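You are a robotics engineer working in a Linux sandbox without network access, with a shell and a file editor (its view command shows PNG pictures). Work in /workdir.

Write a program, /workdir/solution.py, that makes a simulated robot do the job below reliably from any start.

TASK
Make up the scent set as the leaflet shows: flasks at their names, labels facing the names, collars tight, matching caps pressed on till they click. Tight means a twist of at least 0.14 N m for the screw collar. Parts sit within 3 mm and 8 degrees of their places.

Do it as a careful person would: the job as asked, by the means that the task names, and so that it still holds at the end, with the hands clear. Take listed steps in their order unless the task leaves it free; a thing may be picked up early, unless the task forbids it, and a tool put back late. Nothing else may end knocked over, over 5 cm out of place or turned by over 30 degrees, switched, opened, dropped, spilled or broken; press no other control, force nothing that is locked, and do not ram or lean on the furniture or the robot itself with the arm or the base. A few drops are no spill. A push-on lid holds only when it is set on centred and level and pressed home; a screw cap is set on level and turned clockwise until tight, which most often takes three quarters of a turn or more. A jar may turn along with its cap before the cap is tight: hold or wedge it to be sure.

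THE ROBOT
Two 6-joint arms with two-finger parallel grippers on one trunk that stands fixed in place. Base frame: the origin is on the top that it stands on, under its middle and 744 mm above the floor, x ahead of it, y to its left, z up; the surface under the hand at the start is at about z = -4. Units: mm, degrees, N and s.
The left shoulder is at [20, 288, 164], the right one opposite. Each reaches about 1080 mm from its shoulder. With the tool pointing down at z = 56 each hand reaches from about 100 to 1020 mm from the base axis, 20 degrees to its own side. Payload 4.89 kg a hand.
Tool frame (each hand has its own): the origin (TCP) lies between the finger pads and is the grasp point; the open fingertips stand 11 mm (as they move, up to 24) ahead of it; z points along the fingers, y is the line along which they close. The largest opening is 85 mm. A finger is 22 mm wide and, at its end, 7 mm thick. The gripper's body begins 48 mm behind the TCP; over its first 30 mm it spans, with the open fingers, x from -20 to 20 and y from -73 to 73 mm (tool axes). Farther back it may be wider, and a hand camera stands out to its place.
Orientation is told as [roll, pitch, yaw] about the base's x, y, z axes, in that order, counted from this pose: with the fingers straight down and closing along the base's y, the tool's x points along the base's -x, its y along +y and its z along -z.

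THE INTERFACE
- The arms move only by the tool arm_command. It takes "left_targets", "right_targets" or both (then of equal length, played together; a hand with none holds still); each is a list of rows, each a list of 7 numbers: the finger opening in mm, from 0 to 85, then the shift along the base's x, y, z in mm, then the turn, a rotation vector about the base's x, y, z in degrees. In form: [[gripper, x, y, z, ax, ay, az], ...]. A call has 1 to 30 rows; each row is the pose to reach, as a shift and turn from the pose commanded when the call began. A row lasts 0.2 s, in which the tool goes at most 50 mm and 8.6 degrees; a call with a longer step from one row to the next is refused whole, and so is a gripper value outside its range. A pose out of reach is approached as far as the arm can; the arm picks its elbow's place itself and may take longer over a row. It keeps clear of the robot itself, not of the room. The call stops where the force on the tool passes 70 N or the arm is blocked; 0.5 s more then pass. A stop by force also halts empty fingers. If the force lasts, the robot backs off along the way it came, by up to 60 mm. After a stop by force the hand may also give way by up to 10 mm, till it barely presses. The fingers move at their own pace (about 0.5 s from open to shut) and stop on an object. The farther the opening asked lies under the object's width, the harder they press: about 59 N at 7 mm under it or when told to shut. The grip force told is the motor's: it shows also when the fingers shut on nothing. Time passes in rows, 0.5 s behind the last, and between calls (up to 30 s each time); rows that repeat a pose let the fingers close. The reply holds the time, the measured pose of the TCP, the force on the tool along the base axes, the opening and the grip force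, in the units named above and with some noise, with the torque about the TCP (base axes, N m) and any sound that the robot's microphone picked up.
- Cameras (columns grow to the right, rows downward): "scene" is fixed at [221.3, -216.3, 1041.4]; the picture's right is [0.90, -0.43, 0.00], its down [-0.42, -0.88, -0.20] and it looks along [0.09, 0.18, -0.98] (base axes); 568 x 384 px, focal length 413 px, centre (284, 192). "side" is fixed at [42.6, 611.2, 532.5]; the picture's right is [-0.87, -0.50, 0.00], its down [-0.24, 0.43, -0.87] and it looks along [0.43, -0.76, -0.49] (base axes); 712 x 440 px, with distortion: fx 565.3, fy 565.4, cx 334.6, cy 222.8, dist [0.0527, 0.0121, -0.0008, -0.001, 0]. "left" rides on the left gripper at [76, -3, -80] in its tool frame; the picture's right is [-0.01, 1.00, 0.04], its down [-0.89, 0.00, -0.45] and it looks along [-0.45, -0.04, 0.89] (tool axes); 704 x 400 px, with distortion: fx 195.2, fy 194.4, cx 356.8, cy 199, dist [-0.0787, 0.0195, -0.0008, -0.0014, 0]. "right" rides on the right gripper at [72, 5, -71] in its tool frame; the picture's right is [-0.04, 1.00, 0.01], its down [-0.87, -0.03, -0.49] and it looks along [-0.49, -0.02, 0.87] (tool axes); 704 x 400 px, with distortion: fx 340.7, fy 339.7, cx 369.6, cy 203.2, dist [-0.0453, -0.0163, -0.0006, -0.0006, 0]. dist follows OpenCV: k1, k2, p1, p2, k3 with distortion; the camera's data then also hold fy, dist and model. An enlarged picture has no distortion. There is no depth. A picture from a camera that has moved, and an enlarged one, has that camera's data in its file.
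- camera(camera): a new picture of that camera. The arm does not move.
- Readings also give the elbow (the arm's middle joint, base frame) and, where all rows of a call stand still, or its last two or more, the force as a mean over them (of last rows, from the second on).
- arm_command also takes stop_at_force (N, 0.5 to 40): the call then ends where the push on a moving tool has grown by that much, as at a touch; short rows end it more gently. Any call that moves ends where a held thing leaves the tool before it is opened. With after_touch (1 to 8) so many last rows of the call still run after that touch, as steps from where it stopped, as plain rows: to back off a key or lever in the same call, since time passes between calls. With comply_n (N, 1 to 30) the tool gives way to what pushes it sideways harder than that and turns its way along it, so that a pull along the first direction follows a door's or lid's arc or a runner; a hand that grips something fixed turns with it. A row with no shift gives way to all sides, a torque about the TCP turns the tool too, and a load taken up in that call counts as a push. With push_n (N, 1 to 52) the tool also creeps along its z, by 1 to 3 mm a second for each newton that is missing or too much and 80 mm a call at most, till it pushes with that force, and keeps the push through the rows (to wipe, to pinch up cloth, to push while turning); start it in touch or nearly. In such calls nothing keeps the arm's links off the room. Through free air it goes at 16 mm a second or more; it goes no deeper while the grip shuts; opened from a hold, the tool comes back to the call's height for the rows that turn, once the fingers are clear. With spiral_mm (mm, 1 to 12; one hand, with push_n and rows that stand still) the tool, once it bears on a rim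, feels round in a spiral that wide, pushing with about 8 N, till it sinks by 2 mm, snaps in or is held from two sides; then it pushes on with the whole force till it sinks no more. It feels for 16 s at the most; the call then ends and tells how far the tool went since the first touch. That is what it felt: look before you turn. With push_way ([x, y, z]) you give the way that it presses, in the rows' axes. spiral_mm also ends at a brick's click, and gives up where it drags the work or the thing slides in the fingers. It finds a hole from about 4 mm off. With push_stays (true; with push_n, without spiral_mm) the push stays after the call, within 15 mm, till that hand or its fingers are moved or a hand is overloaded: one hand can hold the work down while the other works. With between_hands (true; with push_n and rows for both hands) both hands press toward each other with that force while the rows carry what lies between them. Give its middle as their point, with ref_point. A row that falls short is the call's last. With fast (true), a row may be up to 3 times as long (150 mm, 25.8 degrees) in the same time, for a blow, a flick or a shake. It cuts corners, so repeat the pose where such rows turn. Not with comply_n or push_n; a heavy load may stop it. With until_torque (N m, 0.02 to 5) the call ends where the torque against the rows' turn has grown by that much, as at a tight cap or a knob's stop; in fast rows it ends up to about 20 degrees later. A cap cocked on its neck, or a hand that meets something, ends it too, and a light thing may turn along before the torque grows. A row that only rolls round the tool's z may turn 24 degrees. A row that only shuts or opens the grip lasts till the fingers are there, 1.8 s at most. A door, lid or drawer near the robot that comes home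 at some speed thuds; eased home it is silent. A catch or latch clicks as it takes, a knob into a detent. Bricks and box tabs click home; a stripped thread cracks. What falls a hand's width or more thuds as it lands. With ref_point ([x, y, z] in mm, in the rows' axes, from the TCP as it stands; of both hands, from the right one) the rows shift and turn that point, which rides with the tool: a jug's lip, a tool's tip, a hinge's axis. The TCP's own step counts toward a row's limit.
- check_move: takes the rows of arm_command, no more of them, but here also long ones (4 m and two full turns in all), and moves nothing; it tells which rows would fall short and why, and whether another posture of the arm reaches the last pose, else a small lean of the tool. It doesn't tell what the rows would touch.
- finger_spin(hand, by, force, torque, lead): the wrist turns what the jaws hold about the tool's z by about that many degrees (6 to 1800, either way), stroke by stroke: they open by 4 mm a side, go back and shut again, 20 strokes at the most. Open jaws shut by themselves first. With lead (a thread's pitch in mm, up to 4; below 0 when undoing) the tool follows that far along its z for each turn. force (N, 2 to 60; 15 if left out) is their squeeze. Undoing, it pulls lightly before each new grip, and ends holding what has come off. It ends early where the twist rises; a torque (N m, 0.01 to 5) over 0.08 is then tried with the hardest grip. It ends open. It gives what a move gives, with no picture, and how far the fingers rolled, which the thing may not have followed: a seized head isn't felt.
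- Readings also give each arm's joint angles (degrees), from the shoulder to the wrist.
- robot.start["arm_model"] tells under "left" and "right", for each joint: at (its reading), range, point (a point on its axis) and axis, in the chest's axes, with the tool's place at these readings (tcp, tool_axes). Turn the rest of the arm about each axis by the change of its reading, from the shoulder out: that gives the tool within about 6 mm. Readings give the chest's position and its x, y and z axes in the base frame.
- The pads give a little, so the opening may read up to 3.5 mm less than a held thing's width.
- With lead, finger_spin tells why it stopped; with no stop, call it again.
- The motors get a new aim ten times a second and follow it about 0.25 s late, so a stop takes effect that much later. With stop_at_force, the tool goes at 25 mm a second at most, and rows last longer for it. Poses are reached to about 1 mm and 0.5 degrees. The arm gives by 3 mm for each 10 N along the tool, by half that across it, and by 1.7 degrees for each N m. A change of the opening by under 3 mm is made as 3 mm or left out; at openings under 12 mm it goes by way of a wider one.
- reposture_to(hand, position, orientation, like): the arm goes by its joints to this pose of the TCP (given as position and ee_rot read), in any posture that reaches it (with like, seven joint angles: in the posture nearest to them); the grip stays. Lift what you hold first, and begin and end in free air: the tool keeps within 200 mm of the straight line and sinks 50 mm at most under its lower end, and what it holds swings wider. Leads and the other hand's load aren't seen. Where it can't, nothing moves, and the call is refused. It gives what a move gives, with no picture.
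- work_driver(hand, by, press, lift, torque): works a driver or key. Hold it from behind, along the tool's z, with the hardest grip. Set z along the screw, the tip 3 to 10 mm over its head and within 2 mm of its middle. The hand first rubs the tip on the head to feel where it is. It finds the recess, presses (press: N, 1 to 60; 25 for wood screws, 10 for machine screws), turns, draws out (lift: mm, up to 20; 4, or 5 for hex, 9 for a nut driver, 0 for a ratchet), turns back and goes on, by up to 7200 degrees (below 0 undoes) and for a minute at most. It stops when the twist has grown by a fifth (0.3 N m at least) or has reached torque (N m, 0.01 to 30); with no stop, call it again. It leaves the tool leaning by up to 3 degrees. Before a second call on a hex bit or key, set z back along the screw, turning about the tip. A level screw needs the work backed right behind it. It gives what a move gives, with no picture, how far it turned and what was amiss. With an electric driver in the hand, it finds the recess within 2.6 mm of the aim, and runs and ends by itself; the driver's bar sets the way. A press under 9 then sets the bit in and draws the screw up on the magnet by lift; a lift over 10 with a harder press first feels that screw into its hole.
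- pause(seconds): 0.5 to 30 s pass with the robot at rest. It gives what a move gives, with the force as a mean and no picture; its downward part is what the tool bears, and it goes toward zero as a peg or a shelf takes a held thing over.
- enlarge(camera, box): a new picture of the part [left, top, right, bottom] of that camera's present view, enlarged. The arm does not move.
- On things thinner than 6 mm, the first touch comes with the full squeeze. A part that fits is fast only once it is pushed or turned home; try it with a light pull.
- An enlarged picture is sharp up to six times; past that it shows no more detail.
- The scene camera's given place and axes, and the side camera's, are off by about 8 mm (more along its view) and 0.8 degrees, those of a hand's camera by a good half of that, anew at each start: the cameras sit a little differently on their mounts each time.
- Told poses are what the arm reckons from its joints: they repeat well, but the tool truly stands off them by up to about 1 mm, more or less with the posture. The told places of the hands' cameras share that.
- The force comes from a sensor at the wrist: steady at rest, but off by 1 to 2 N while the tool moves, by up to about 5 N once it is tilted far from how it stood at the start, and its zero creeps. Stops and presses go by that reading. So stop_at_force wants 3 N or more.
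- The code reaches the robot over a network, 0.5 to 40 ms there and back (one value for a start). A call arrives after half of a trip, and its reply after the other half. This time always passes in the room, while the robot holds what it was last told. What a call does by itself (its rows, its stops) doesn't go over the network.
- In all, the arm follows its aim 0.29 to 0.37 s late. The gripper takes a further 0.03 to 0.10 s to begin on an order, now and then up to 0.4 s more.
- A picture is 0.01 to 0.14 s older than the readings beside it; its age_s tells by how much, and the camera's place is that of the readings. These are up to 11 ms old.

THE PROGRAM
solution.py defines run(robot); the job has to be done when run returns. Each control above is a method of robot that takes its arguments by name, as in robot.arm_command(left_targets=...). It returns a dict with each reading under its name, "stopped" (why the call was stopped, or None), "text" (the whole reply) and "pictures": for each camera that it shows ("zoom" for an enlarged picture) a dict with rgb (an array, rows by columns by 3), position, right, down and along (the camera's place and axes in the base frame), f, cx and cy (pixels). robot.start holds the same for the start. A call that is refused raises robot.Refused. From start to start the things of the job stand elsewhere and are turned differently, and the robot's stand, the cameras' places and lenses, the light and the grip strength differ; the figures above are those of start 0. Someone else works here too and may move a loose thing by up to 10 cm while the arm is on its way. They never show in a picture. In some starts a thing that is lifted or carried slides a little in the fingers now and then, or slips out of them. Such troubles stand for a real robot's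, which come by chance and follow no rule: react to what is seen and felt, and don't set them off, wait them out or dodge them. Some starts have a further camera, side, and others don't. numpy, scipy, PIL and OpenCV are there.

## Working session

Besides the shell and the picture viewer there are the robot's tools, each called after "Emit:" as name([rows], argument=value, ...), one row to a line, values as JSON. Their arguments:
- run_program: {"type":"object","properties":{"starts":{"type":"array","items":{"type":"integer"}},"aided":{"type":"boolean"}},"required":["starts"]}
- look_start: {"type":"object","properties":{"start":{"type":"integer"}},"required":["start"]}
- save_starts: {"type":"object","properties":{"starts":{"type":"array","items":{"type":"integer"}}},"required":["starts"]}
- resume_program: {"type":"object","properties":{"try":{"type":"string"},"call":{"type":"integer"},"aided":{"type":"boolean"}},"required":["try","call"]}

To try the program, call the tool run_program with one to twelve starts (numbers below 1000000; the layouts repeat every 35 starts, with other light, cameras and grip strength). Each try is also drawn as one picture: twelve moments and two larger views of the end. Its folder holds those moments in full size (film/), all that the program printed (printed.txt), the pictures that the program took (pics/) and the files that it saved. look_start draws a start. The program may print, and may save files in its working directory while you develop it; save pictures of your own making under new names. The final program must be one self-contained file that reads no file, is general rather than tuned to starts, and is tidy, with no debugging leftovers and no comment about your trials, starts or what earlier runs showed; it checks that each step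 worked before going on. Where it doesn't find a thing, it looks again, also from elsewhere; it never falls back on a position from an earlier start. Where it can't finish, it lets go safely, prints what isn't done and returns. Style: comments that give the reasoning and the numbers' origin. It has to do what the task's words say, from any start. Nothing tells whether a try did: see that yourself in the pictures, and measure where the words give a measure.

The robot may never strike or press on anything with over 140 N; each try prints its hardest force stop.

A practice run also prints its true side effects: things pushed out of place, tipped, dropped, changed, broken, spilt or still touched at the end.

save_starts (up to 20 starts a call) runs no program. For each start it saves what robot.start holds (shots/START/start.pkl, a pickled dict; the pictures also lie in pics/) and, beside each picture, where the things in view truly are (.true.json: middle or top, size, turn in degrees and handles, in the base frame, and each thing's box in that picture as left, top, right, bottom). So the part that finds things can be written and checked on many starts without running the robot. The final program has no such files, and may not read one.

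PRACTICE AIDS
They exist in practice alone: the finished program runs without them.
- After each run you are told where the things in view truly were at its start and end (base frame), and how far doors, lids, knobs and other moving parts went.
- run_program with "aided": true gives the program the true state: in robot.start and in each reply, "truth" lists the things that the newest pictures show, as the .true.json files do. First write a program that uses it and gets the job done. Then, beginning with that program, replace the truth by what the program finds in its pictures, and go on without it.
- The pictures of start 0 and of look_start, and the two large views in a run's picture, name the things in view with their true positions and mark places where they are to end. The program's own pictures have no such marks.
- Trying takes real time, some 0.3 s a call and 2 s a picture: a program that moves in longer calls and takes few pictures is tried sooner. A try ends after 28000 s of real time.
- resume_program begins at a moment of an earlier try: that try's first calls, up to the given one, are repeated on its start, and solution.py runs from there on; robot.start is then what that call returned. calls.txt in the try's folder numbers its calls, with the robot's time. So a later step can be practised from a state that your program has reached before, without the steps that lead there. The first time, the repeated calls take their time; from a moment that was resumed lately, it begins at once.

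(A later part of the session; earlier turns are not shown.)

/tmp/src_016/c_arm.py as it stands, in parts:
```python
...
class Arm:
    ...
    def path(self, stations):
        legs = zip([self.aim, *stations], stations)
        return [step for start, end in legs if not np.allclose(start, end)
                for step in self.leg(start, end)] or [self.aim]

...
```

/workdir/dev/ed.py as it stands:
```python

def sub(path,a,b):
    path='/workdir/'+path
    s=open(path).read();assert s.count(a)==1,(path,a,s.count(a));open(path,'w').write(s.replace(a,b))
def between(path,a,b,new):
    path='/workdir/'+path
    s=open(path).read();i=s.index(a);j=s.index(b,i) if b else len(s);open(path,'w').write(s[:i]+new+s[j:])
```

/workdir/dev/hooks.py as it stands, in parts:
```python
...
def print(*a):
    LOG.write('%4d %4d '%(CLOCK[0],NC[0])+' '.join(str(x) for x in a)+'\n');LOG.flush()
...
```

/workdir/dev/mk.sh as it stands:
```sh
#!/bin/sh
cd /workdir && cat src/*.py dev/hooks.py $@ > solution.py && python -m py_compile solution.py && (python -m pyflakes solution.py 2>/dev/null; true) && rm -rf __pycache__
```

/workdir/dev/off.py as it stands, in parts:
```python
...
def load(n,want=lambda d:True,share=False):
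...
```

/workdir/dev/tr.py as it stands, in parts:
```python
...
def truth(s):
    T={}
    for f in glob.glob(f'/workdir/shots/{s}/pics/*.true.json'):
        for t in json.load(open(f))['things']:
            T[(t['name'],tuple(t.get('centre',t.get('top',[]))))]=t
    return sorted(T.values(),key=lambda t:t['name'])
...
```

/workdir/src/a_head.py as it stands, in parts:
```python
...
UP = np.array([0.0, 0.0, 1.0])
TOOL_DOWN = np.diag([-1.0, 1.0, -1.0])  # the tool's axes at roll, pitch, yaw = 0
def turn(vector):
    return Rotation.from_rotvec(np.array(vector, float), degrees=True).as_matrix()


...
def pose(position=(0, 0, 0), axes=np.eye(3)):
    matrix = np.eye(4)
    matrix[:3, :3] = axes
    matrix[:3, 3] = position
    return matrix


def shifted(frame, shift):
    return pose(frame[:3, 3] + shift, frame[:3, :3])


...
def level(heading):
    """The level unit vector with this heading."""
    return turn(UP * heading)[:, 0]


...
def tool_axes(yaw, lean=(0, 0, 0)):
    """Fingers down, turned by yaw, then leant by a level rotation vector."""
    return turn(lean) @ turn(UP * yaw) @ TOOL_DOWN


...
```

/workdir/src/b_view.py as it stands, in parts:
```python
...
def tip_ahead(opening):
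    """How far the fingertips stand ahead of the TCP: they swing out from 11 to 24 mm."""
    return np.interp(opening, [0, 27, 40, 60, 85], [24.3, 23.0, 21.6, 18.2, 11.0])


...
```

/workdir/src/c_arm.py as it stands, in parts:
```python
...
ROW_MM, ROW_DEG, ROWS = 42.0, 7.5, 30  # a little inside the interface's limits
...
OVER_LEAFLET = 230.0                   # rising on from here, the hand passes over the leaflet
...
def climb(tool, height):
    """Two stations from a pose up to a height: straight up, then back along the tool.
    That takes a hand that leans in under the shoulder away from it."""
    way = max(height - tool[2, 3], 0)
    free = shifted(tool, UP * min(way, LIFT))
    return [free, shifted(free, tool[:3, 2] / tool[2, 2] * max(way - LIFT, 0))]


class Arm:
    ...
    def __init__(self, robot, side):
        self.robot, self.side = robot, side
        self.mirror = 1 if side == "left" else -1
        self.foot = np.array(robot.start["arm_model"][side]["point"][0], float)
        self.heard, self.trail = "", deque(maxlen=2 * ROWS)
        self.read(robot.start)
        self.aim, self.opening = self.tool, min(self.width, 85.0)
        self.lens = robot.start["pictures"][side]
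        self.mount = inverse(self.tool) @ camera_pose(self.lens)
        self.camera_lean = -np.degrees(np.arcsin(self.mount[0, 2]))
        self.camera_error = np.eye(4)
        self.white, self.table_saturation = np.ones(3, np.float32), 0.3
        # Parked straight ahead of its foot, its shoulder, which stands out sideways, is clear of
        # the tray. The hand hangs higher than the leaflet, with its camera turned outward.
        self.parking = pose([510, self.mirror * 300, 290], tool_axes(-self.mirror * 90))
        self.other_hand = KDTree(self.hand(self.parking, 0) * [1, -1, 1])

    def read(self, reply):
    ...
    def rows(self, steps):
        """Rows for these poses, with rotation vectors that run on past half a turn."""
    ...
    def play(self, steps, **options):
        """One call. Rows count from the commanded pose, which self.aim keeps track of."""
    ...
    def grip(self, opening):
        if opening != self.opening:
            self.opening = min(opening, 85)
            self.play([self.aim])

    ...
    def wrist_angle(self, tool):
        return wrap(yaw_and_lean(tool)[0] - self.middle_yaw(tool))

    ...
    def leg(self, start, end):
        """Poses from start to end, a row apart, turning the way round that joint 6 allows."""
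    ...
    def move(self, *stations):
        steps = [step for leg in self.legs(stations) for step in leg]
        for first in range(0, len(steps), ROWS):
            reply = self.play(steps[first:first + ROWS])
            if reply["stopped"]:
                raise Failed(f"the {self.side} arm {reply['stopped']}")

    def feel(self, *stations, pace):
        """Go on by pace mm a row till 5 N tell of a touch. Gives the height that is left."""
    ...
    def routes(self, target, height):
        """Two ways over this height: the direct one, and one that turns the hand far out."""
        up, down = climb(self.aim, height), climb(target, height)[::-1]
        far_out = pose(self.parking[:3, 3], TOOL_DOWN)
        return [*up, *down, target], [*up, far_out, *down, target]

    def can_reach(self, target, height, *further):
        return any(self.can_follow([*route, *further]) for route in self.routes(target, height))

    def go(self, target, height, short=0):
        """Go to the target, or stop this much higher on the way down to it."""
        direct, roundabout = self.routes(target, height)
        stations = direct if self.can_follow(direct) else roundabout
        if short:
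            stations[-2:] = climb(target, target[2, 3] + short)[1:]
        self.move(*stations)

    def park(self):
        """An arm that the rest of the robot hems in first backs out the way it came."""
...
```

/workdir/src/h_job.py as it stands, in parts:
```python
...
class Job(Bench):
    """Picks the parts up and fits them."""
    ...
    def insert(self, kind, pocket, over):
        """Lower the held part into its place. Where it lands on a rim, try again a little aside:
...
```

View /workdir/dev/m1.png

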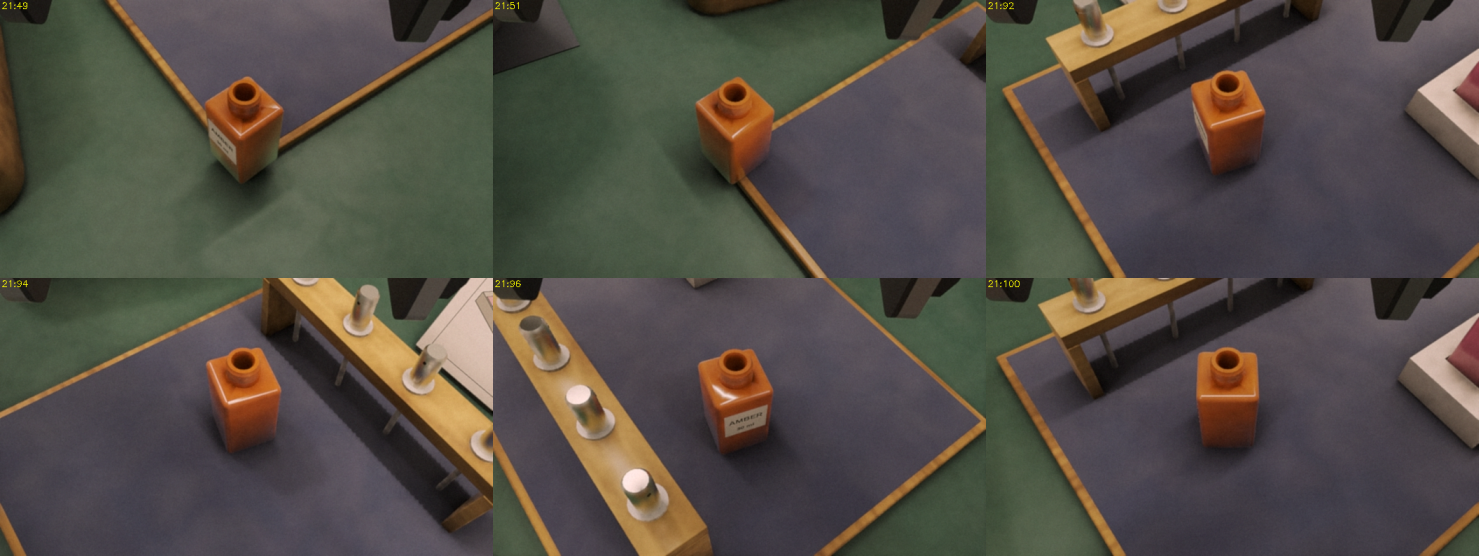

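```bash
cd /workdir && head -4 runs/025_start21/log.txt | cut -c1-200; tail -30 runs/025_start21/log.txt | sed 's/  */ /g' | cut -c1-160; cat dev/tr.py; cat dev/x.py; ls shots | head -50
```

```text
  14   11   match_tray 0 [ 313.4 -152.2   25.3] h6.7 t0.0 0.81
  35   35   solve_camera right 6 [ 316.0 -149.7   34.7] h6.9 t0.0 s 0.9549 miss 0.12
  72   68   solve_camera left 6 [ 315.7 -150.2   33.9] h6.9 t0.0 s 0.9560 miss 0.09
  94  106   identify flask rose [21, 23] [307.9 243.3  16.7] 0.88 [309.6 243.2  -0.1] h58.1 t0.3
2010 1667 play [ 313.4 -117.8 121.8] [-3.0 0.0 14.9]
2011 1668 > {} [312.8, -118.1, 120.9] F [-2.6, -2.4, 18.6] w 25.5 {'heard': 'snap'}
2011 1668 play [ 312.8 -118.1 120.9] [-2.6 -2.4 18.6]
2012 1669 play [ 312.6 -118.3 121.0] [ 0.0 1.2 -0.4]
2017 1676 flask v334 0.81 d[0.7 0.6 0.0] r[0.0 0.0 0.4]
2017 1676 see_fitted v334 0.96 d[0.0 0.0 0.0]
2017 1676 inspect [0.8 0.5 0.7]
2017 1676 finish ===== cap 1 True real 3956
2024 1686 identify cap lime [335, 337] [ 486.6 -183.8 17.5] 0.91 [ 485.3 -184.0 10.1] h6.6 t0.2
2030 1691 plan [ 485.3 -184.0 39.8] y-11 l0 cost 6.1 span 26 -> [ 319.6 -181.5 169.0] y19 l0 True
2040 1697 pick v340 0.98 d[ 0.1 0.0 -0.0]
2040 1697 pick w 25.5 held [ 0.7 0.4 29.0]
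2043 1700 see_in_hand v341 0.96 d[ 0.0 -0.3 0.5] r[-0.1 0.9 0.0]
2043 1700 flask v341 0.85 d[0.7 0.2 0.0] r[0.0 0.0 0.3]
2049 1702 > {'stop_at_force': 5} [320.5, -181.6, 121.5] F [-0.1, 1.4, -0.3] w 25.5 {'stopped': 'touch'}
2049 1702 feel cap try 0 gap 0.3 
2050 1703 play [ 320.6 -181.5 121.3] [-1.1 1.1 6.3]
2051 1704 play [ 320.9 -181.4 121.1] [-3.2 0.3 14.5]
2052 1705 > {} [320.1, -181.0, 120.0] F [-2.4, -1.7, 21.0] w 25.5 {'heard': 'snap'}
2052 1705 play [ 320.1 -181.0 120.0] [-2.4 -1.7 21.0]
2053 1706 play [ 319.9 -181.1 120.1] [ 0.4 1.3 -0.2]
2058 1713 flask v342 0.78 d[0.7 0.2 0.0] r[ 0.0 0.0 -0.4]
2058 1713 see_fitted v342 0.95 d[ 0.0 0.0 -0.0]
2058 1713 inspect [0.8 0.1 0.6]
2058 1713 finish ===== cap 2 True real 4042
2063 1717 Not done: the amber flask
2063 1717 Not done: the amber pump
2063 1717 Not done: the amber collar
2063 1717 Not done: the amber cap
2063 1717 VERDICT [('amber flask', 3, [35.0, 351.0, -10.0], 0), ('spray pump', 3, [-7.0, 63.0, -1.0], 0), ('screw collar', 3, [-7.0, 63.0, -0.0], 0), ('orange f
import json,glob,pickle,numpy as np
def truth(s):
    T={}
    for f in glob.glob(f'/workdir/shots/{s}/pics/*.true.json'):
        for t in json.load(open(f))['things']:
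            T[(t['name'],tuple(t.get('centre',t.get('top',[]))))]=t
    return sorted(T.values(),key=lambda t:t['name'])
if __name__=='__main__':
  for s in range(35):
    d=pickle.load(open(f'shots/{s}/start.pkl','rb'))
    T=truth(s)
    print('==',s,len(T),d['left_position'],d['left_ee_rot'],d['right_position'],d['right_ee_rot'],{c:(p['rgb'].shape[:2],p['f']) for c,p in d['pictures'].items()})
    for t in T:
        if t['tilt']>1: print('   TILT',t)
def _run(robot):
    r=robot.pause(seconds=.5);print(r['left_joint angles'],r['left_elbow'],r['left_force'],r['left_ft_torque'])
    r=robot.arm_command(left_targets=[[47,0,0,-1.5,0,0,0],[47,0,0,-3,0,0,0],[47,0,0,-3,0,0,0]]);print(r['left_position'],r['left_force'],r['left_ft_torque'])
    ims=[robot.camera(camera=c)['pictures'][c]['rgb'] for c in('scene','left')]
    h=max(i.shape[0] for i in ims)
    cv2.imwrite('a.png',np.hstack([np.pad(i,((0,h-i.shape[0]),(0,0),(0,0))) for i in ims])[...,::-1])
def verdict(r):pass
0
1
10
11
12
13
14
15
16
17
18
19
2
20
21
22
23
24
25
26
27
28
29
3
30
31
32
33
34
37
4
49
5
6
7
8
9
```

```bash
cd /workdir && cat > dev/c28.py <<'E'
import sys;sys.path.insert(0,'/workdir/dev')
from tr import truth
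import numpy as np
for s in range(35):
    T=truth(s)
    T=T if isinstance(T,list) else list(T.values())
    if s==0: print(set(t['name'] for t in T))
    t=[t for t in T if 'tray' in t['name']][0]
    print(s,np.round(t['centre']),t['yaw'],t['size'])
E
python dev/c28.py
```

```text
{'screw collar', 'lime flask', 'rose flask', 'purple flask cap', 'orange flask cap', 'spray pump', 'amber flask', 'pink flask cap', 'violet flask', 'green flask cap'}Traceback (most recent call last):
  File "/workdir/dev/c28.py", line 8, in <module>
    t=[t for t in T if 'tray' in t['name']][0]
      ~~~~~~~~~~~~~~~~~~~~~~~~~~~~~~~~~~~~~^^^
IndexError: list index out of range
```

```bash
cd /workdir && for s in $(seq 0 34); do f=$(ls -d runs/0*_start$s 2>/dev/null | while read d; do [ -f $d/log.txt ] && grep -h "solve_camera left" $d/log.txt; done | tail -1 | sed 's/  */ /g' | cut -c1-80); echo "$s $f"; done; cat > dev/c28.py <<'E'
import sys;sys.path.insert(0,'/workdir/dev')
from tr import truth
import numpy as np
for s in range(35):
    T=truth(s)
    P=np.array([t['centre'] for t in T if t['name']=='spray pump']);C=np.array([t['centre'] for t in T if t['name']=='screw collar'])
    print(s,len(P),P.mean(0).round(),len(C),C.mean(0).round() if len(C) else '')
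E
python dev/c28.py
```

```text
0  53 46 solve_camera left 6 [ 295.0 -136.8 32.0] h-1.2 t0.0 s 1.0001 miss 0.09
1  53 45 solve_camera left 6 [291.4 6.6 29.1] h-1.3 t0.0 s 0.9708 miss 0.09
2  62 65 solve_camera left 6 [281.4 65.5 31.1] h-2.1 t0.0 s 0.9655 miss 0.13
3  63 68 solve_camera left 6 [283.0 -94.4 35.4] h-2.2 t0.0 s 1.0141 miss 0.10
4  65 70 solve_camera left 6 [282.1 -90.4 26.4] h0.7 t0.0 s 0.9752 miss 0.15
5  58 48 solve_camera left 6 [ 280.0 -214.3 28.5] h-2.5 t0.0 s 0.9811 miss 0.12
6  61 65 solve_camera left 6 [253.3 -26.2 32.3] h-4.0 t0.0 s 1.0138 miss 0.14
7  63 65 solve_camera left 6 [286.0 90.2 33.2] h-1.7 t0.0 s 1.0209 miss 0.12
8  66 68 solve_camera left 6 [244.8 -61.7 30.2] h0.4 t0.0 s 1.0080 miss 0.10
9  63 65 solve_camera left 6 [254.5 -65.4 26.7] h-6.6 t0.0 s 1.0184 miss 0.10
10  54 45 solve_camera left 6 [308.5 -95.9 31.1] h2.0 t0.0 s 0.9458 miss 0.10
11  61 65 solve_camera left 6 [294.6 104.5 31.2] h5.9 t0.0 s 0.9997 miss 0.10
12  65 68 solve_camera left 6 [302.3 7.7 28.3] h4.1 t0.0 s 1.0056 miss 0.10
13  65 68 solve_camera left 6 [301.4 -2.6 26.3] h3.5 t0.0 s 0.9912 miss 0.12
14  61 65 solve_camera left 6 [290.4 -54.4 34.9] h-7.0 t0.0 s 1.0046 miss 0.16
15  64 68 solve_camera left 6 [288.0 -48.6 29.4] h-4.7 t0.0 s 0.9489 miss 0.12
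16  64 68 solve_camera left 6 [278.9 98.9 35.5] h3.9 t0.0 s 0.9723 miss 0.11
17  54 47 solve_camera left 6 [ 286.6 -203.8 26.8] h6.5 t0.0 s 1.0004 miss 0.10
18  72 70 solve_camera left 6 [ 268.3 -154.7 27.4] h1.1 t0.0 s 1.0038 miss 0.16
19  64 68 solve_camera left 6 [290.2 -5.6 34.6] h2.5 t0.0 s 1.0098 miss 0.12
20  68 68 solve_camera left 6 [276.0 -27.9 29.9] h4.4 t0.0 s 0.9845 miss 0.09
21  72 68 solve_camera left 6 [ 315.7 -150.2 33.9] h6.9 t0.0 s 0.9560 miss 0.09
22  61 65 solve_camera left 6 [292.4 -12.5 25.8] h5.1 t0.0 s 0.9767 miss 0.15
23 
24 
25 
26  60 67 solve_camera left 6 [ 284.6 -113.4 29.8] h-3.9 t0.0 s 0.9764 miss 0.15
27  59 65 solve_camera left 6 [277.7 119.6 26.5] h5.1 t0.0 s 0.9477 miss 0.10
28  62 65 solve_camera left 6 [290.8 39.4 35.0] h-6.7 t0.0 s 1.0042 miss 0.13
29 
30 
31  67 68 solve_camera left 6 [294.0 114.3 29.2] h4.7 t0.0 s 0.9845 miss 0.12
32 
33 
34 
0 4 [452.  84.  51.] 4 [ 320. -376.   17.]
1 4 [444. 221.  48.] 4 [ 294. -211.   14.]
2 4 [436. 276.  50.] 4 [ 336. -135.   17.]
3 4 [446. 126.  55.] 4 [ 320. -268.   21.]
4 4 [428. 129.  44.] 4 [ 292. -302.   11.]
5 4 [437.  -1.  48.] 4 [ 284. -446.   15.]
6 4 [417. 188.  52.] 4 [ 271. -248.   18.]
7 4 [448. 313.  53.] 4 [ 336. -122.   18.]
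8 4 [397. 166.  50.] 4 [ 312. -285.   15.]
9 4 [435. 142.  48.] 4 [ 330. -243.   13.]
10 4 [448. 121.  50.] 4 [ 393. -276.   18.]
11 4 [422. 344.  50.] 4 [ 357. -111.   16.]
12 4 [440. 244.  48.] 4 [ 394. -158.   13.]
13 4 [439. 227.  46.] 4 [ 309. -224.   12.]
14 4 [469. 150.  54.] 4 [ 329. -247.   20.]
15 4 [450. 151.  48.] 4 [ 285. -273.   16.]
16 4 [412. 328.  54.] 4 [305. -89.  21.]
17 4 [415.  29.  46.] 4 [ 311. -430.   12.]
18 4 [416.  74.  46.] 4 [ 293. -370.   12.]
19 4 [434. 227.  54.] 4 [ 336. -229.   20.]
20 4 [409. 203.  49.] 4 [ 333. -221.   16.]
21 4 [435.  80.  52.] 4 [ 351. -338.   20.]
22 4 [421. 216.  45.] 4 [ 324. -208.    9.]
23 4 [413. 102.  51.] 4 [ 351. -312.   16.]
24 4 [466. 112.  52.] 4 [ 382. -249.   19.]
25 4 [440. 198.  44.] 4 [ 266. -217.   11.]
26 4 [446.  94.  50.] 4 [ 315. -352.   14.]
27 4 [402. 344.  45.] 4 [288. -96.  10.]
28 4 [468. 245.  54.] 4 [ 351. -161.   20.]
29 4 [460.  60.  48.] 4 [ 259. -373.   14.]
30 4 [454. 182.  50.] 4 [ 311. -264.   17.]
31 4 [425. 347.  49.] 4 [353. -46.  15.]
32 4 [452. 242.  55.] 4 [ 311. -169.   21.]
33 4 [450. 342.  51.] 4 [316. -96.  18.]
34 4 [451. 145.  55.] 4 [ 327. -318.   20.]
```

```bash
cd /workdir && grep -n -E "violet|plan|=====" runs/025_start31/log.txt | sed 's/  */ /g' | cut -c1-160 | head -40; cat runs/022_start31/log.txt | cut -c1-220 | head -40; python - <<'E'
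import pickle
for s in range(35):
    d=pickle.load(open(f'/workdir/shots/{s}/start.pkl','rb'))
    print(s,[round(x) for x in d['left_position']],[round(x) for x in d['right_position']],[round(x) for x in d['pictures']['scene']['position']],[round(x) for x in d['pictures']['side']['position']] if 'side' in d['pictures'] else '')
E
```

```text
4: 99 133 plan [268.2 508.9 26.6] y-87 l34 cost 0.0 span 40 -> [392.0 153.8 37.7] y73 l34 False
10: 149 164 plan [397.0 137.1 30.2] y-104 l44 cost 1.3 span 32 -> [379.5 200.2 56.4] y115 l46 False
16: 197 193 plan [375.5 208.9 55.1] y26 l0 cost 0.0 span 32 -> [286.0 211.7 111.6] y95 l0 True
24: 225 211 finish ===== flask 0 True real 444
25: 232 221 identify flask violet [41, 43] [ 280.9 -151.5 39.0] 0.20 [ 279.7 -179.9 13.1] h-175.4 t89.5
26: 245 231 identify flask violet [45, 47] [ 279.7 -172.4 11.5] 0.23 [ 286.1 -177.7 -0.8] h-110.8 t27.4
27: 270 269 identify flask violet [56, 58] [ 280.0 -150.5 39.0] 0.19 [ 293.4 -155.7 19.4] h-56.9 t99.3
28: 284 279 identify flask violet [60, 62] [ 278.9 -172.8 11.5] 0.24 [ 275.9 -174.2 -4.2] h55.7 t4.2
29: 304 362 identify flask violet [64, 66] [165.5 367.5 39.0] 0.69 [156.1 379.5 -6.0] h21.3 t0.7
30: 313 389 violet flask: the left hand can't get at the flask
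32: 340 411 plan [334.8 311.2 55.6] y39 l0 cost 0.0 span 32 -> [296.6 81.9 111.6] y5 l0 True
40: 362 429 finish ===== flask 2 True real 725
42: 383 459 plan [219.7 410.0 57.7] y22 l30 cost 0.0 span 32 -> [378.3 223.5 57.9] y42 l30 False
47: 421 487 plan [374.1 219.8 55.7] y-48 l0 cost 0.0 span 32 -> [301.7 16.7 111.6] y-175 l0 True
55: 451 505 finish ===== flask 3 True real 887
57: 475 675 identify flask violet [97, 99] [ 280.1 -151.8 39.0] 0.26 [ 289.9 -214.8 18.6] h-163.5 t92.8
58: 487 685 identify flask violet [101, 103] [ 278.9 -172.7 11.5] 0.26 [ 283.7 -176.8 1.9] h-75.9 t38.6
59: 502 695 identify flask violet [105, 107] [264.7 140.3 39.0] 0.21 [254.3 132.2 28.8] h-142.9 t46.3
61: 527 733 identify flask violet [116, 118] [ 283.4 -153.4 39.0] 0.24 [ 271.2 -174.6 14.1] h-175.9 t45.1
62: 546 796 identify flask violet [120, 122] [166.7 360.0 39.0] 0.65 [156.2 379.6 -5.8] h111.0 t0.7
63: 559 807 identify flask violet [120, 122, 124] [166.7 360.0 39.0] 0.65 [156.5 379.5 -5.7] h110.9 t0.4
64: 575 862 violet flask: the left hand can't get at the flask
66: 613 951 identify flask violet [133, 135] [156.7 379.4 21.9] 0.78 [156.6 378.8 -6.1] h20.3 t0.6
67: 620 962 identify flask violet [133, 135, 137] [156.7 379.4 21.9] 0.78 [156.5 378.8 -6.1] h20.7 t0.6
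68: 629 1045 violet flask: the right hand can't get at the flask
70: 674 1251 identify flask violet [146, 148] [ 280.2 -150.7 39.0] 0.18 [ 306.9 -178.6 7.9] h-104.0 t90.8
71: 689 1261 identify flask violet [150, 152] [264.9 139.9 39.0] 0.19 [253.9 128.4 25.3] h-140.4 t46.8
73: 714 1299 identify flask violet [161, 163] [ 283.4 -153.3 39.0] 0.24 [ 280.7 -169.6 9.1] h-92.2 t35.6
74: 733 1362 identify flask violet [165, 167] [167.1 359.9 39.0] 0.65 [156.2 379.6 -6.1] h20.6 t0.7
75: 746 1373 identify flask violet [165, 167, 169] [167.1 359.9 39.0] 0.64 [156.7 379.1 -5.4] h20.6 t0.4
76: 763 1684 violet flask: the left hand can't get at the flask
78: 809 1773 identify flask violet [178, 180] [156.9 379.0 22.2] 0.79 [156.2 378.9 -6.6] h20.0 t0.6
79: 815 1784 identify flask violet [178, 180, 182] [156.9 379.0 22.2] 0.81 [156.2 378.9 -6.6] h20.5 t0.6
80: 821 2064 violet flask: the right hand can't get at the flask
83: 873 2145 plan [428.8 330.1 94.6] y77 l30 cost 5.5 span 12 -> [292.1 210.2 198.6] y-13 l30 True
92: 904 2164 finish ===== pump 0 True real 2060
94: 915 2179 plan [418.5 416.6 94.2] y77 l15 cost 2.6 span 12 -> [293.7 84.7 198.3] y-43 l15 True
103: 949 2198 finish ===== pump 2 True real 2142
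105: 961 2215 plan [431.4 275.7 92.3] y41 l0 cost 5.5 span 12 -> [302.1 16.6 196.3] y-49 l0 True
113: 991 2234 finish ===== pump 3 True real 2217
  12   38 -83 ['l44 w-45: 2/0 2/0', 'l57 w-31: 2/0 2/0', 'l44 w135: 2/0 2/0', 'l57 w149: 2/0 2/0']
  12   70 -68 ['l44 w-38: 2/0 2/0', 'l57 w-25: 2/1 2/1', 'l44 w142: 2/0 2/0', 'l57 w155: 2/1 2/1']
  12  100 -53 ['l44 w-31: 2/1 2/1', 'l57 w-21: 2/1 2/1', 'l44 w149: 2/1 2/1', 'l57 w159: 2/0 2/0']
  12  124 -38 ['l44 w-26: 2/1 2/1', 'l57 w-17: 2/1 2/1', 'l44 w154: 2/1 2/1', 'l57 w163: 0/0 0/0']
  12  146 -23 ['l44 w-21: 2/0 2/0', 'l57 w-14: 2/0 2/0', 'l44 w159: 2/0 2/0', 'l57 w166: 0/0 0/0']
  12  162 -8 ['l44 w-17: 2/0 2/0', 'l57 w-11: 2/0 2/0', 'l44 w163: 0/0 0/0', 'l57 w169: 0/0 0/0']
  12  178 7 ['l44 w-13: 1/0 1/0', 'l57 w-9: 2/1 2/1', 'l44 w167: 0/0 0/0', 'l57 w171: 0/0 0/0']
  12  194 22 ['l44 w-10: 1/0 1/0', 'l57 w-7: 1/0 1/0', 'l44 w170: 0/0 0/0', 'l57 w173: 0/0 0/0']
  12  210 37 ['l44 w-8: 0/0 0/0', 'l57 w-5: 1/0 1/0', 'l44 w172: 0/0 0/0', 'l57 w175: 0/0 0/0']
0 [545, 133, 326] [588, -392, 261] [221, -216, 1041] [43, 611, 532]
1 [502, 249, 272] [529, -188, 339] [94, -111, 1008] [183, 859, 359]
2 [478, 393, 288] [561, -21, 306] [91, 186, 1030] [36, 770, 678]
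3 [573, 166, 255] [521, -324, 318] [127, 30, 1039] [128, 732, 1046]
4 [532, 177, 274] [651, -427, 250] [88, 18, 1051] [79, 1122, 1282]
5 [473, -46, 278] [181, -791, 349] [157, -432, 1157] [104, 264, 973]
6 [639, 392, 255] [540, -151, 297] [53, 52, 1088] [379, 571, 951]
7 [446, 530, 276] [474, 14, 282] [22, -142, 1022] [211, 922, 634]
8 [622, 311, 283] [609, -331, 355] [-96, -14, 833] [258, 731, 690]
9 [544, 140, 290] [535, -446, 354] [236, 35, 1088] [28, 662, 636]
10 [603, 146, 298] [552, -375, 309] [135, -288, 1024] [98, 988, 1356]
11 [431, 590, 312] [387, 33, 339] [85, 199, 1101] [186, 934, 660]
12 [590, 348, 316] [576, -206, 326] [56, -2, 1047] [145, 732, 660]
13 [589, 349, 252] [532, -178, 300] [-15, -53, 985] [87, 704, 661]
14 [548, 120, 315] [471, -305, 274] [-1, -199, 1021] [230, 661, 675]
15 [625, 293, 264] [566, -213, 342] [-90, -6, 836] [267, 139, 1094]
16 [563, 556, 322] [559, -51, 351] [-92, 16, 837] [187, 873, 778]
17 [327, 285, 168] [328, -286, 169] [345, -566, 1363] [-37, 441, 824]
18 [561, 4, 302] [488, -468, 329] [94, -130, 1018] [45, -756, 719]
19 [617, 342, 277] [545, -132, 358] [68, 22, 1061] [390, -544, 934]
20 [586, 175, 339] [506, -239, 356] [251, -28, 1033] [-21, 709, 414]
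21 [548, 121, 290] [538, -322, 337] [70, 20, 1008] [269, -733, 771]
22 [531, 184, 252] [534, -172, 331] [34, 49, 1006] [30, 660, 637]
23 [551, 106, 298] [531, -409, 257] [56, 131, 972] [364, 618, 604]
24 [535, 173, 302] [622, -409, 267] [132, 67, 992] [282, 608, 611]
25 [641, 354, 326] [550, -110, 326] [66, 46, 1100] [220, 895, 473]
26 [623, 161, 257] [599, -467, 332] [304, 88, 1077] [191, 670, 640]
27 [416, 520, 293] [472, 49, 300] [60, -104, 991] [-23, 780, 689]
28 [658, 376, 299] [554, -89, 296] [305, -14, 1103] [42, 856, 518]
29 [558, 64, 283] [614, -482, 290] [95, 119, 1024] [389, 612, 715]
30 [514, 329, 292] [538, -161, 341] [104, 153, 1010] [146, 689, 666]
31 [328, 286, 168] [327, -286, 168] [298, -38, 1057] [-133, -450, 714]
32 [644, 331, 301] [542, -145, 358] [212, 110, 1068] [116, 799, 622]
33 [503, 538, 306] [474, -12, 270] [86, 327, 1063] [212, 942, 623]
34 [529, 186, 342] [654, -282, 271] [89, 37, 1038] [261, 660, 699]
```

```bash
cd /workdir && cat runs/023_start31/log.txt | cut -c1-200 | head -40; python - <<'E'
import sys;sys.path.insert(0,'/workdir/dev')
from tr import truth
import numpy as np
R=[]
for s in range(35):
    for t in truth(s):
        c=np.array(t['centre'])
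        r=min(np.hypot(c[0]-60,c[1]-420),np.hypot(c[0]-60,c[1]+420))
        if r<200:R.append((round(r),s,t['name'],c.round().tolist(),t['yaw']))
for r in sorted(R):print(r)
E
```

```text
  16    7 flask [156.5, 379.2, -6.1]
  16   43 -69 ['l44 w-38: 000 000 000', 'l57 w-26: 000 000 000', 'l44 w142: 000 000 000', 'l57 w154: 000 000 000']
  16   70 -51 ['l44 w-31: 000 000 000', 'l57 w-21: 000 000 000', 'l44 w149: 000 000 000', 'l57 w159: 000 000 000']
  16   88 every row is in reach
  16   88 -23 ['l44 w-21: 111 111 111', 'l57 w-14: 111 111 111', 'l44 w159: 000 000 000']
  16  106 3 ['l44 w-14: 000 000 000', 'l57 w-9: 000 000 000']
  16  124 21 ['l44 w-10: 000 000 000', 'l57 w-7: 000 000 000']
  16  124 flask [160, 420, -6.1]
  16  160 -69 ['l44 w-50: 000 000 000', 'l57 w-34: 000 000 000', 'l44 w130: 000 000 000', 'l57 w146: 000 000 000']
  16  196 -51 ['l44 w-41: 000 000 000', 'l57 w-27: 000 000 000', 'l44 w139: 000 000 000', 'l57 w153: 000 000 000']
  16  214 left hand would fall short: row 7 (row 7: the arm would meet the robot's body; short by 7.0 mm and 0.0 degrees; no clear posture reaches the last pose from here; it does with the tool turned
  16  223 left hand would fall short: row 7 (row 7: the arm would meet the robot's body; short by 7.0 mm and 0.0 degrees; no clear posture reaches the last pose from here; it does with the tool turned
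  16  223 -23 ['l44 w-29: 000 000 110', 'l57 w-19: 000 100 111', 'l44 w151: 000 000 110', 'l57 w161: 000 000 000']
  16  241 3 ['l44 w-21: 111 111 111', 'l57 w-14: 111 111 111', 'l44 w159: 000 000 000']
  16  259 21 ['l44 w-16: 000 000 000', 'l57 w-11: 000 000 100', 'l44 w164: 000 000 000']
  16  259 collar [156.5, 379.2, -6.1]
  16  295 -69 ['l44 w-38: 000 000 000', 'l57 w-26: 000 000 000', 'l44 w142: 000 000 000', 'l57 w154: 000 000 000']
  16  322 -51 ['l44 w-31: 000 000 000', 'l57 w-21: 000 000 000', 'l44 w149: 000 000 000', 'l57 w159: 000 000 000']
  16  340 -23 ['l44 w-21: 111 111 111', 'l57 w-14: 111 111 111', 'l44 w159: 000 000 000']
  16  358 3 ['l44 w-14: 000 000 000', 'l57 w-9: 100 100 100']
  16  376 21 ['l44 w-10: 000 000 000', 'l57 w-7: 000 000 000']
(105, 31, 'violet flask', [157.0, 379.0, 27.0], -69.0)
(121, 26, 'screw collar', [176.0, -384.0, 6.0], 102.0)
(132, 27, 'amber flask', [187.0, 384.0, 35.0], -126.0)
(135, 9, 'green flask cap', [177.0, -352.0, 17.0], -179.0)
(141, 29, 'screw collar', [200.0, -440.0, 14.0], -119.0)
(151, 22, 'amber flask', [173.0, 320.0, 24.0], 110.0)
(153, 1, 'amber flask', [197.0, 353.0, 27.0], 82.0)
(155, 18, 'screw collar', [214.0, -440.0, 12.0], 53.0)
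(155, 31, 'amber flask', [214.0, 407.0, 38.0], 22.0)
(158, 16, 'amber flask', [215.0, 391.0, 44.0], 50.0)
(159, 12, 'amber flask', [156.0, 293.0, 26.0], 61.0)
(161, 11, 'amber flask', [220.0, 439.0, 40.0], -91.0)
(163, 28, 'amber flask', [180.0, 310.0, 15.0], 90.0)
(169, 30, 'amber flask', [191.0, 313.0, 29.0], -29.0)
(175, 6, 'screw collar', [195.0, -308.0, 18.0], 174.0)
(178, 23, 'purple flask cap', [238.0, -408.0, 20.0], -162.0)
(179, 14, 'orange flask cap', [217.0, -334.0, 24.0], -110.0)
(185, 5, 'screw collar', [241.0, -456.0, 15.0], -92.0)
(186, 5, 'screw collar', [244.0, -394.0, 15.0], -92.0)
(188, 7, 'rose flask', [246.0, 395.0, 42.0], -97.0)
(190, 2, 'amber flask', [248.0, 449.0, 12.0], 177.0)
(191, 8, 'screw collar', [218.0, -312.0, 15.0], -90.0)
(191, 19, 'amber flask', [208.0, 299.0, 43.0], 112.0)
(191, 33, 'rose flask', [249.0, 450.0, 41.0], 81.0)
(195, 9, 'purple flask cap', [244.0, -354.0, 17.0], 144.0)
(199, 13, 'amber flask', [229.0, 314.0, 35.0], -115.0)
(200, 18, 'screw collar', [243.0, -340.0, 12.0], -89.0)
```

```bash
cd /workdir && cat > dev/x.py <<'E'
import re
def _run(robot):
    j=Job(robot)
    for a in (j.left,j.right): a.park()
    for a in (j.left,j.right):
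      for op in (33,47):
        a.grip(op)
        for h in (21,3,-15,-33,-51,-69):
            out=[]
            for lean in ((44,57) if a is j.left else (15,30,44)):
              for up in (0,12,40):
                y=level(h+90);z=turn(y*lean)@-UP
                if z@level(h)>0: z=turn(-y*lean)@-UP
                best=None
                for s in (1,-1):
                    ax=np.column_stack([np.cross(y*s,z),y*s,z])
                    tip=np.array([156.5,379.2,-6.1+29+11*np.sin(np.radians(lean))+up])+11*z*[1,1,0]
                    t=pose(tip-z*tip_ahead(32.6),ax)
                    if best is None or abs(a.wrist_angle(t))<abs(a.wrist_angle(best)):best=t
                t=best
                far=shifted(t,level(h)*60)
                st=[*a.routes(far,200)[0],t]
                legs=a.legs(st);stride=sum(map(len,legs))//(ROWS-len(legs))+1
                steps=[s for leg in legs for s in leg[::-stride][::-1]]
                r=robot.check_move(**{a.side+'_targets':a.rows(steps)})
                k=r.get(a.side+' hand would fall short')
                if k is None: out.append('0')
                else:
                    m=re.findall(r'row (\d+): ([^;]*); short by ([\d.]+) mm and ([\d.]+)',r['text'])
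                    out.append('%s/%s%s'%(m[-1][2],m[-1][3],'' if int(m[0][0])>=len(steps)-1 else '!%d'%(len(steps)-int(m[0][0]))) if m else '?')
              out.append('|')
            print(a.side,op,h,' '.join(out))
      a.grip(0)
    print(r['text'][:600])
def verdict(r):pass
E
python - <<'E'
exec(open('/workdir/dev/ed.py').read())
sub('src/c_arm.py','''        # the tray. The hand hangs higher than the leaflet, with its camera turned outward.
        self.parking = pose([510, self.mirror * 300, 290], tool_axes(-self.mirror * 90))''','''        # the tray. The other arm's wrist can pass under this one's; the camera is turned outward.
        self.parking = pose([520, self.mirror * 300, 420], tool_axes(-self.mirror * 90))''')
sub('src/c_arm.py','''        far_out = pose(self.parking[:3, 3], TOOL_DOWN)''','''        far_out = pose([*self.parking[:2, 3], OVER_LEAFLET + 60], TOOL_DOWN)''')
E
dev/mk.sh dev/x.py
```

```text
(no output)
```

Emit:
resume_program(try="021_start31", call=6, aided=true)

```text
start 31: the program ran to its end; ended at 26 s after 192 calls; force stops 0; side effects: none; picture: runs/026_start31/film.png
truly, at the start (base frame, mm): rose flask middle [264.0, 503.0, 10.0], turned -173.0 degrees; spray pump middle [419.0, 419.0, 49.0], turned 47.0 degrees; violet flask middle [157.0, 379.0, 27.0], turned -69.0 degrees; spray pump middle [423.0, 371.0, 49.0], turned -85.0 degrees; lime flask middle [334.0, 310.0, 38.0], turned -50.0 degrees; spray pump middle [427.0, 323.0, 49.0], turned 129.0 degrees; amber flask middle [214.0, 407.0, 38.0], turned 22.0 degrees; spray pump middle [430.0, 275.0, 49.0], turned -85.0 degrees; screw collar middle [280.0, -71.0, 15.0], turned -85.0 degrees; pink flask cap middle [442.0, -164.0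, 19.0], turned 106.0 degrees; screw collar middle [433.0, 78.0, 15.0], turned 85.0 degrees; purple flask cap middle [278.0, -168.0, 19.0], turned 103.0 degrees; screw collar middle [347.0, -65.0, 15.0], turned -85.0 degrees; green flask cap middle [424.0, -105.0, 19.0], turned -174.0 degrees; screw collar middle [352.0, -128.0, 15.0], turned -85.0 degrees; orange flask cap middle [391.0, 54.0, 19.0], turned -121.0 degrees
truly, at the end (base frame, mm): rose flask middle [264.0, 503.0, 10.0], turned -173.0 degrees; spray pump middle [419.0, 419.0, 49.0], turned 47.0 degrees; violet flask middle [157.0, 379.0, 27.0], turned -69.0 degrees; spray pump middle [423.0, 371.0, 49.0], turned -85.0 degrees; lime flask middle [334.0, 310.0, 38.0], turned -50.0 degrees; spray pump middle [427.0, 323.0, 49.0], turned 129.0 degrees; amber flask middle [214.0, 407.0, 38.0], turned 22.0 degrees; spray pump middle [430.0, 275.0, 49.0], turned -85.0 degrees; screw collar middle [280.0, -71.0, 15.0], turned -85.0 degrees; pink flask cap middle [442.0, -164.0, 19.0], turned 106.0 degrees; screw collar middle [433.0, 78.0, 15.0], turned 85.0 degrees; purple flask cap middle [278.0, -168.0, 19.0], turned 103.0 degrees; screw collar middle [347.0, -65.0, 15.0], turned -85.0 degrees; green flask cap middle [424.0, -105.0, 19.0], turned -174.0 degrees; screw collar middle [352.0, -128.0, 15.0], turned -85.0 degrees; orange flask cap middle [391.0, 54.0, 19.0], turned -121.0 degrees
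```

```bash
cd /workdir && cat runs/026_start31/log.txt | cut -c1-700
```

```text
  15   13 left 33 21 25.0/0.0 25.0/0.0 19.0/0.0 | 25.0/0.0 25.0/0.0 19.0/0.0 |
  15   19 left 33 3 16.0/0.0 16.0/0.0 11.0/0.0 | 16.0/0.0 16.0/0.0 10.0/0.0 |
  15   25 left 33 -15 10.0/0.0 10.0/0.0 5.0/0.0 | 10.0/0.0 10.0/0.0 4.0/0.0 |
  15   31 left 33 -33 13.0/0.0 13.0/0.0 9.0/0.0 | 11.0/0.0 11.0/0.0 8.0/0.0 |
  15   37 left 33 -51 19.0/0.0 19.0/0.0 15.0/0.0 | 19.0/0.0 19.0/0.0 14.0/0.0 |
  15   43 left 33 -69 28.0/0.0 28.0/0.0 23.0/0.0 | 27.0/0.0 27.0/0.0 23.0/0.0 |
  17   50 left 47 21 31.0/0.0 31.0/0.0 24.0/0.0 | 31.0/0.0 31.0/0.0 24.0/0.0 |
  17   56 left 47 3 20.0/0.0 20.0/0.0 13.0/0.0 | 19.0/0.0 19.0/0.0 13.0/0.0 |
  17   62 left 47 -15 10.0/0.0 10.0/0.0 4.0/0.0 | 10.0/0.0 10.0/0.0 4.0/0.0 |
  17   68 left 47 -33 13.0/0.0 13.0/0.0 9.0/0.0 | 13.0/0.0 13.0/0.0 8.0/0.0 |
  17   74 left 47 -51 22.0/0.0 22.0/0.0 18.0/0.0 | 22.0/0.0 22.0/0.0 16.0/0.0 |
  17   80 left 47 -69 33.0/0.0 33.0/0.0 28.0/0.0 | 33.0/0.0 33.0/0.0 28.0/0.0 |
  20   91 right 33 21 18.0/2.0!4 15.0/1.0!4 9.0/1.0!6 | 51.0/5.0!6 43.0/4.0!6 25.0/2.0!8 | 64.0/6.0!7 49.0/5.0!7 38.0/4.0!7 |
  20  100 right 33 3 50.0/0.0 49.0/0.0 15.0/0.0 | 75.0/9.0!5 71.0/9.0!5 24.0/3.0!6 | 42.0/5.0!6 42.0/5.0!6 47.0/6.0!6 |
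  20  109 right 33 -15 18.0/0.0 18.0/0.0 13.0/0.0 | 10.0/0.0 11.0/0.0 9.0/0.0 | 47.0/8.0!4 47.0/8.0!4 4.0/0.0 |
  20  118 right 33 -33 10.0/0.0 15.0/0.0 21.0/0.0 | 11.0/0.0 11.0/0.0 11.0/0.0 | 11.0/0.0 11.0/0.0 8.0/0.0 |
  20  127 right 33 -51 16.0/0.0!3 4.0/0.0!3 30.0/0.0 | 21.0/0.0 31.0/0.0 10.0/0.0 | 19.0/0.0 19.0/0.0 21.0/0.0 |
  20  136 right 33 -69 25.0/0.0!6 25.0/0.0!6 31.0/0.0!5 | 17.0/0.0!5 17.0/0.0!5 4.0/0.0!5 | 33.0/0.0!4 34.0/0.0!4 26.0/0.0!4 |
  23  146 right 47 21 18.0/2.0!4 15.0/1.0!4 9.0/1.0!6 | 51.0/5.0!6 42.0/4.0!6 25.0/2.0!8 | 64.0/6.0!7 47.0/5.0!7 38.0/4.0!7 |
  23  155 right 47 3 50.0/0.0 49.0/0.0 15.0/0.0 | 75.0/9.0!5 71.0/9.0!5 24.0/3.0!6 | 42.0/5.0!6 42.0/5.0!6 47.0/6.0!6 |
  23  164 right 47 -15 18.0/0.0 18.0/0.0 13.0/0.0 | 11.0/0.0 11.0/0.0 9.0/0.0 | 47.0/8.0!4 47.0/8.0!4 4.0/0.0 |
  23  173 right 47 -33 11.0/0.0 18.0/0.0 21.0/0.0 | 11.0/0.0 11.0/0.0 11.0/0.0 | 12.0/0.0 12.0/0.0 7.0/0.0 |
  23  182 right 47 -51 15.0/0.0!3 3.0/0.0!3 30.0/0.0 | 25.0/0.0 32.0/0.0 11.0/0.0 | 21.0/0.0 21.0/0.0 22.0/0.0 |
  23  191 right 47 -69 4.0/0.0!7 5.0/0.0!7 11.0/0.0!6 | 31.0/0.0!5 32.0/0.0!5 19.0/0.0!5 | 10.0/0.0!5 12.0/0.0!5 7.0/0.0!5 |
  25  192 right hand would fall short: row 19, 20, 21, 22, 23, 24 (row 19: the arm would meet the other arm; short by 7.0 mm and 0.0 degrees; no clear posture reaches the last pose from here)
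```

```bash
cd /workdir && python - <<'E'
import sys;sys.path.insert(0,'/workdir/dev')
from tr import truth
for a,b in((2,37),(14,49)):
    for s in (a,b):
        print(s,sorted([(t['centre'][1],t['centre'][0],t['yaw'],t['name'][:3]) for t in truth(s) if t['name'].endswith('flask')]))
E
```

```text
2 [(252.0, 344.0, -57.0, 'lim'), (354.0, 252.0, -66.0, 'vio'), (398.0, 383.0, 17.0, 'ros'), (449.0, 248.0, 177.0, 'amb')]
37 [(252.0, 344.0, -57.0, 'lim'), (354.0, 252.0, -66.0, 'vio'), (398.0, 383.0, 17.0, 'ros'), (453.0, 242.0, -164.0, 'amb')]
14 [(132.0, 371.0, -62.0, 'lim'), (142.0, 291.0, -117.0, 'vio'), (269.0, 403.0, -151.0, 'ros'), (305.0, 230.0, 73.0, 'amb')]
49 [(132.0, 371.0, -62.0, 'lim'), (142.0, 291.0, -117.0, 'vio'), (269.0, 403.0, -151.0, 'ros'), (303.0, 220.0, 59.0, 'amb')]
```

```bash
cd /workdir && cat > dev/x.py <<'E'
def _run(robot):
    j=Job(robot)
    for a in (j.left,j.right): a.park()
    a=j.left
    for h,r0,lean in((-23,104.8,44),(50,90,44)):
        a.grip(85)
        y=level(h+90);z=turn(y*lean)@-UP
        if z@level(h)>0: z=turn(-y*lean)@-UP
        c=a.foot*[1,1,0]+level(h)*r0
        ts_=[pose(c+UP*(-6.1+29+11*np.sin(np.radians(lean))+(0 if h<0 else 10))+11*z*[1,1,0]-z*tip_ahead(32.6),np.column_stack([np.cross(y*s,z),y*s,z])) for s in(1,-1)]
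        t=min(ts_,key=lambda t:abs(a.wrist_angle(t)))
        print('reach',a.can_reach(t,200))
        if h>0:break
        a.go(t,200,short=90);print(a.feel(shifted(t,UP*50),t,pace=4))
        a.opening=0;r=a.play([a.aim]);print(r['text'][:200],a.width,a.position,a.force)
        for name,d in(('up',UP*50),('out',level(h)*30+UP*10)):
            print(name,robot.check_move(left_targets=a.rows(a.leg(a.aim,shifted(a.aim,d))))['text'])
        try:a.move(*climb(a.aim,200))
        except Failed as e:print(e)
        print(a.position,a.width,a.force)
def verdict(r):pass
E
dev/mk.sh dev/x.py
```

```text
(no output)
```

Emit:
resume_program(try="025_start31", call=505, aided=true)

```text
start 31: the program ran to its end; ended at 473 s after 20 calls; force stops 0; side effects: none; picture: runs/027_start31/film.png
truly, at the start (base frame, mm): rose flask middle [264.0, 503.0, 10.0], turned -173.0 degrees; spray pump middle [419.0, 419.0, 49.0], turned 47.0 degrees; violet flask middle [157.0, 379.0, 27.0], turned -69.0 degrees; spray pump middle [423.0, 371.0, 49.0], turned -85.0 degrees; lime flask middle [334.0, 310.0, 38.0], turned -50.0 degrees; spray pump middle [427.0, 323.0, 49.0], turned 129.0 degrees; amber flask middle [214.0, 407.0, 38.0], turned 22.0 degrees; spray pump middle [430.0, 275.0, 49.0], turned -85.0 degrees; screw collar middle [280.0, -71.0, 15.0], turned -85.0 degrees; pink flask cap middle [442.0, -164.0, 19.0], turned 106.0 degrees; screw collar middle [433.0, 78.0, 15.0], turned 85.0 degrees; purple flask cap middle [278.0, -168.0, 19.0], turned 103.0 degrees; screw collar middle [347.0, -65.0, 15.0], turned -85.0 degrees; green flask cap middle [424.0, -105.0, 19.0], turned -174.0 degrees; screw collar middle [352.0, -128.0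, 15.0], turned -85.0 degrees; orange flask cap middle [391.0, 54.0, 19.0], turned -121.0 degrees
truly, at the end (base frame, mm): rose flask middle [285.0, 212.0, 48.0], turned -85.0 degrees; spray pump middle [419.0, 419.0, 49.0], turned 47.0 degrees; violet flask middle [157.0, 379.0, 27.0], turned -69.0 degrees; spray pump middle [423.0, 371.0, 49.0], turned -85.0 degrees; lime flask middle [296.0, 82.0, 48.0], turned -85.0 degrees; spray pump middle [427.0, 323.0, 49.0], turned 129.0 degrees; amber flask middle [301.0, 16.0, 48.0], turned -85.0 degrees; spray pump middle [430.0, 275.0, 49.0], turned -85.0 degrees; screw collar middle [280.0, -71.0, 15.0], turned -85.0 degrees; pink flask cap middle [442.0, -164.0, 19.0], turned 106.0 degrees; screw collar middle [433.0, 78.0, 15.0], turned 85.0 degrees; purple flask cap middle [278.0, -168.0, 19.0], turned 103.0 degrees; screw collar middle [347.0, -65.0, 15.0], turned -85.0 degrees; green flask cap middle [424.0, -105.0, 19.0], turned -174.0 degrees; screw collar middle [352.0, -128.0, 15.0], turned -85.0 degrees; orange flask cap middle [391.0, 54.0, 19.0], turned -121.0 degrees
```

```bash
cd /workdir && cat runs/027_start31/log.txt | cut -c1-500
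```

```text
 459   10 reach False
 468   13    > {'stop_at_force': 5} [168.3, 374.1, 102.3] F [2.0, 0.0, -1.5] w 84.8 {'left hand out of reach, approached as far as the arm can': "row 14 (row 14: the arm would meet the robot's body; short by 7.0 mm and 0.0 degrees)"}
 468   13 55.64775975059705
 470   14 clock: 470.0
left_position: [168.2, 374.1, 102.2]
left_ee_rot: [0.1, 44.1, -22.8]
left_force: [2.0, 0.2, -1.8]
left_mean force: [1.95, 0.11, -1.63]
left_ft_torque: [0.09, 0.37, 0.04]
left_gripper_widt 0.0 [168.2 374.1 102.2] [ 2.0  0.2 -1.8]
 470   15 up every row is in reach
 470   16 out every row is in reach
 471   17 [210.2 356.0 199.2] 0.0 [ 1.8  0.4 -2.0]
 473   20 reach False
```

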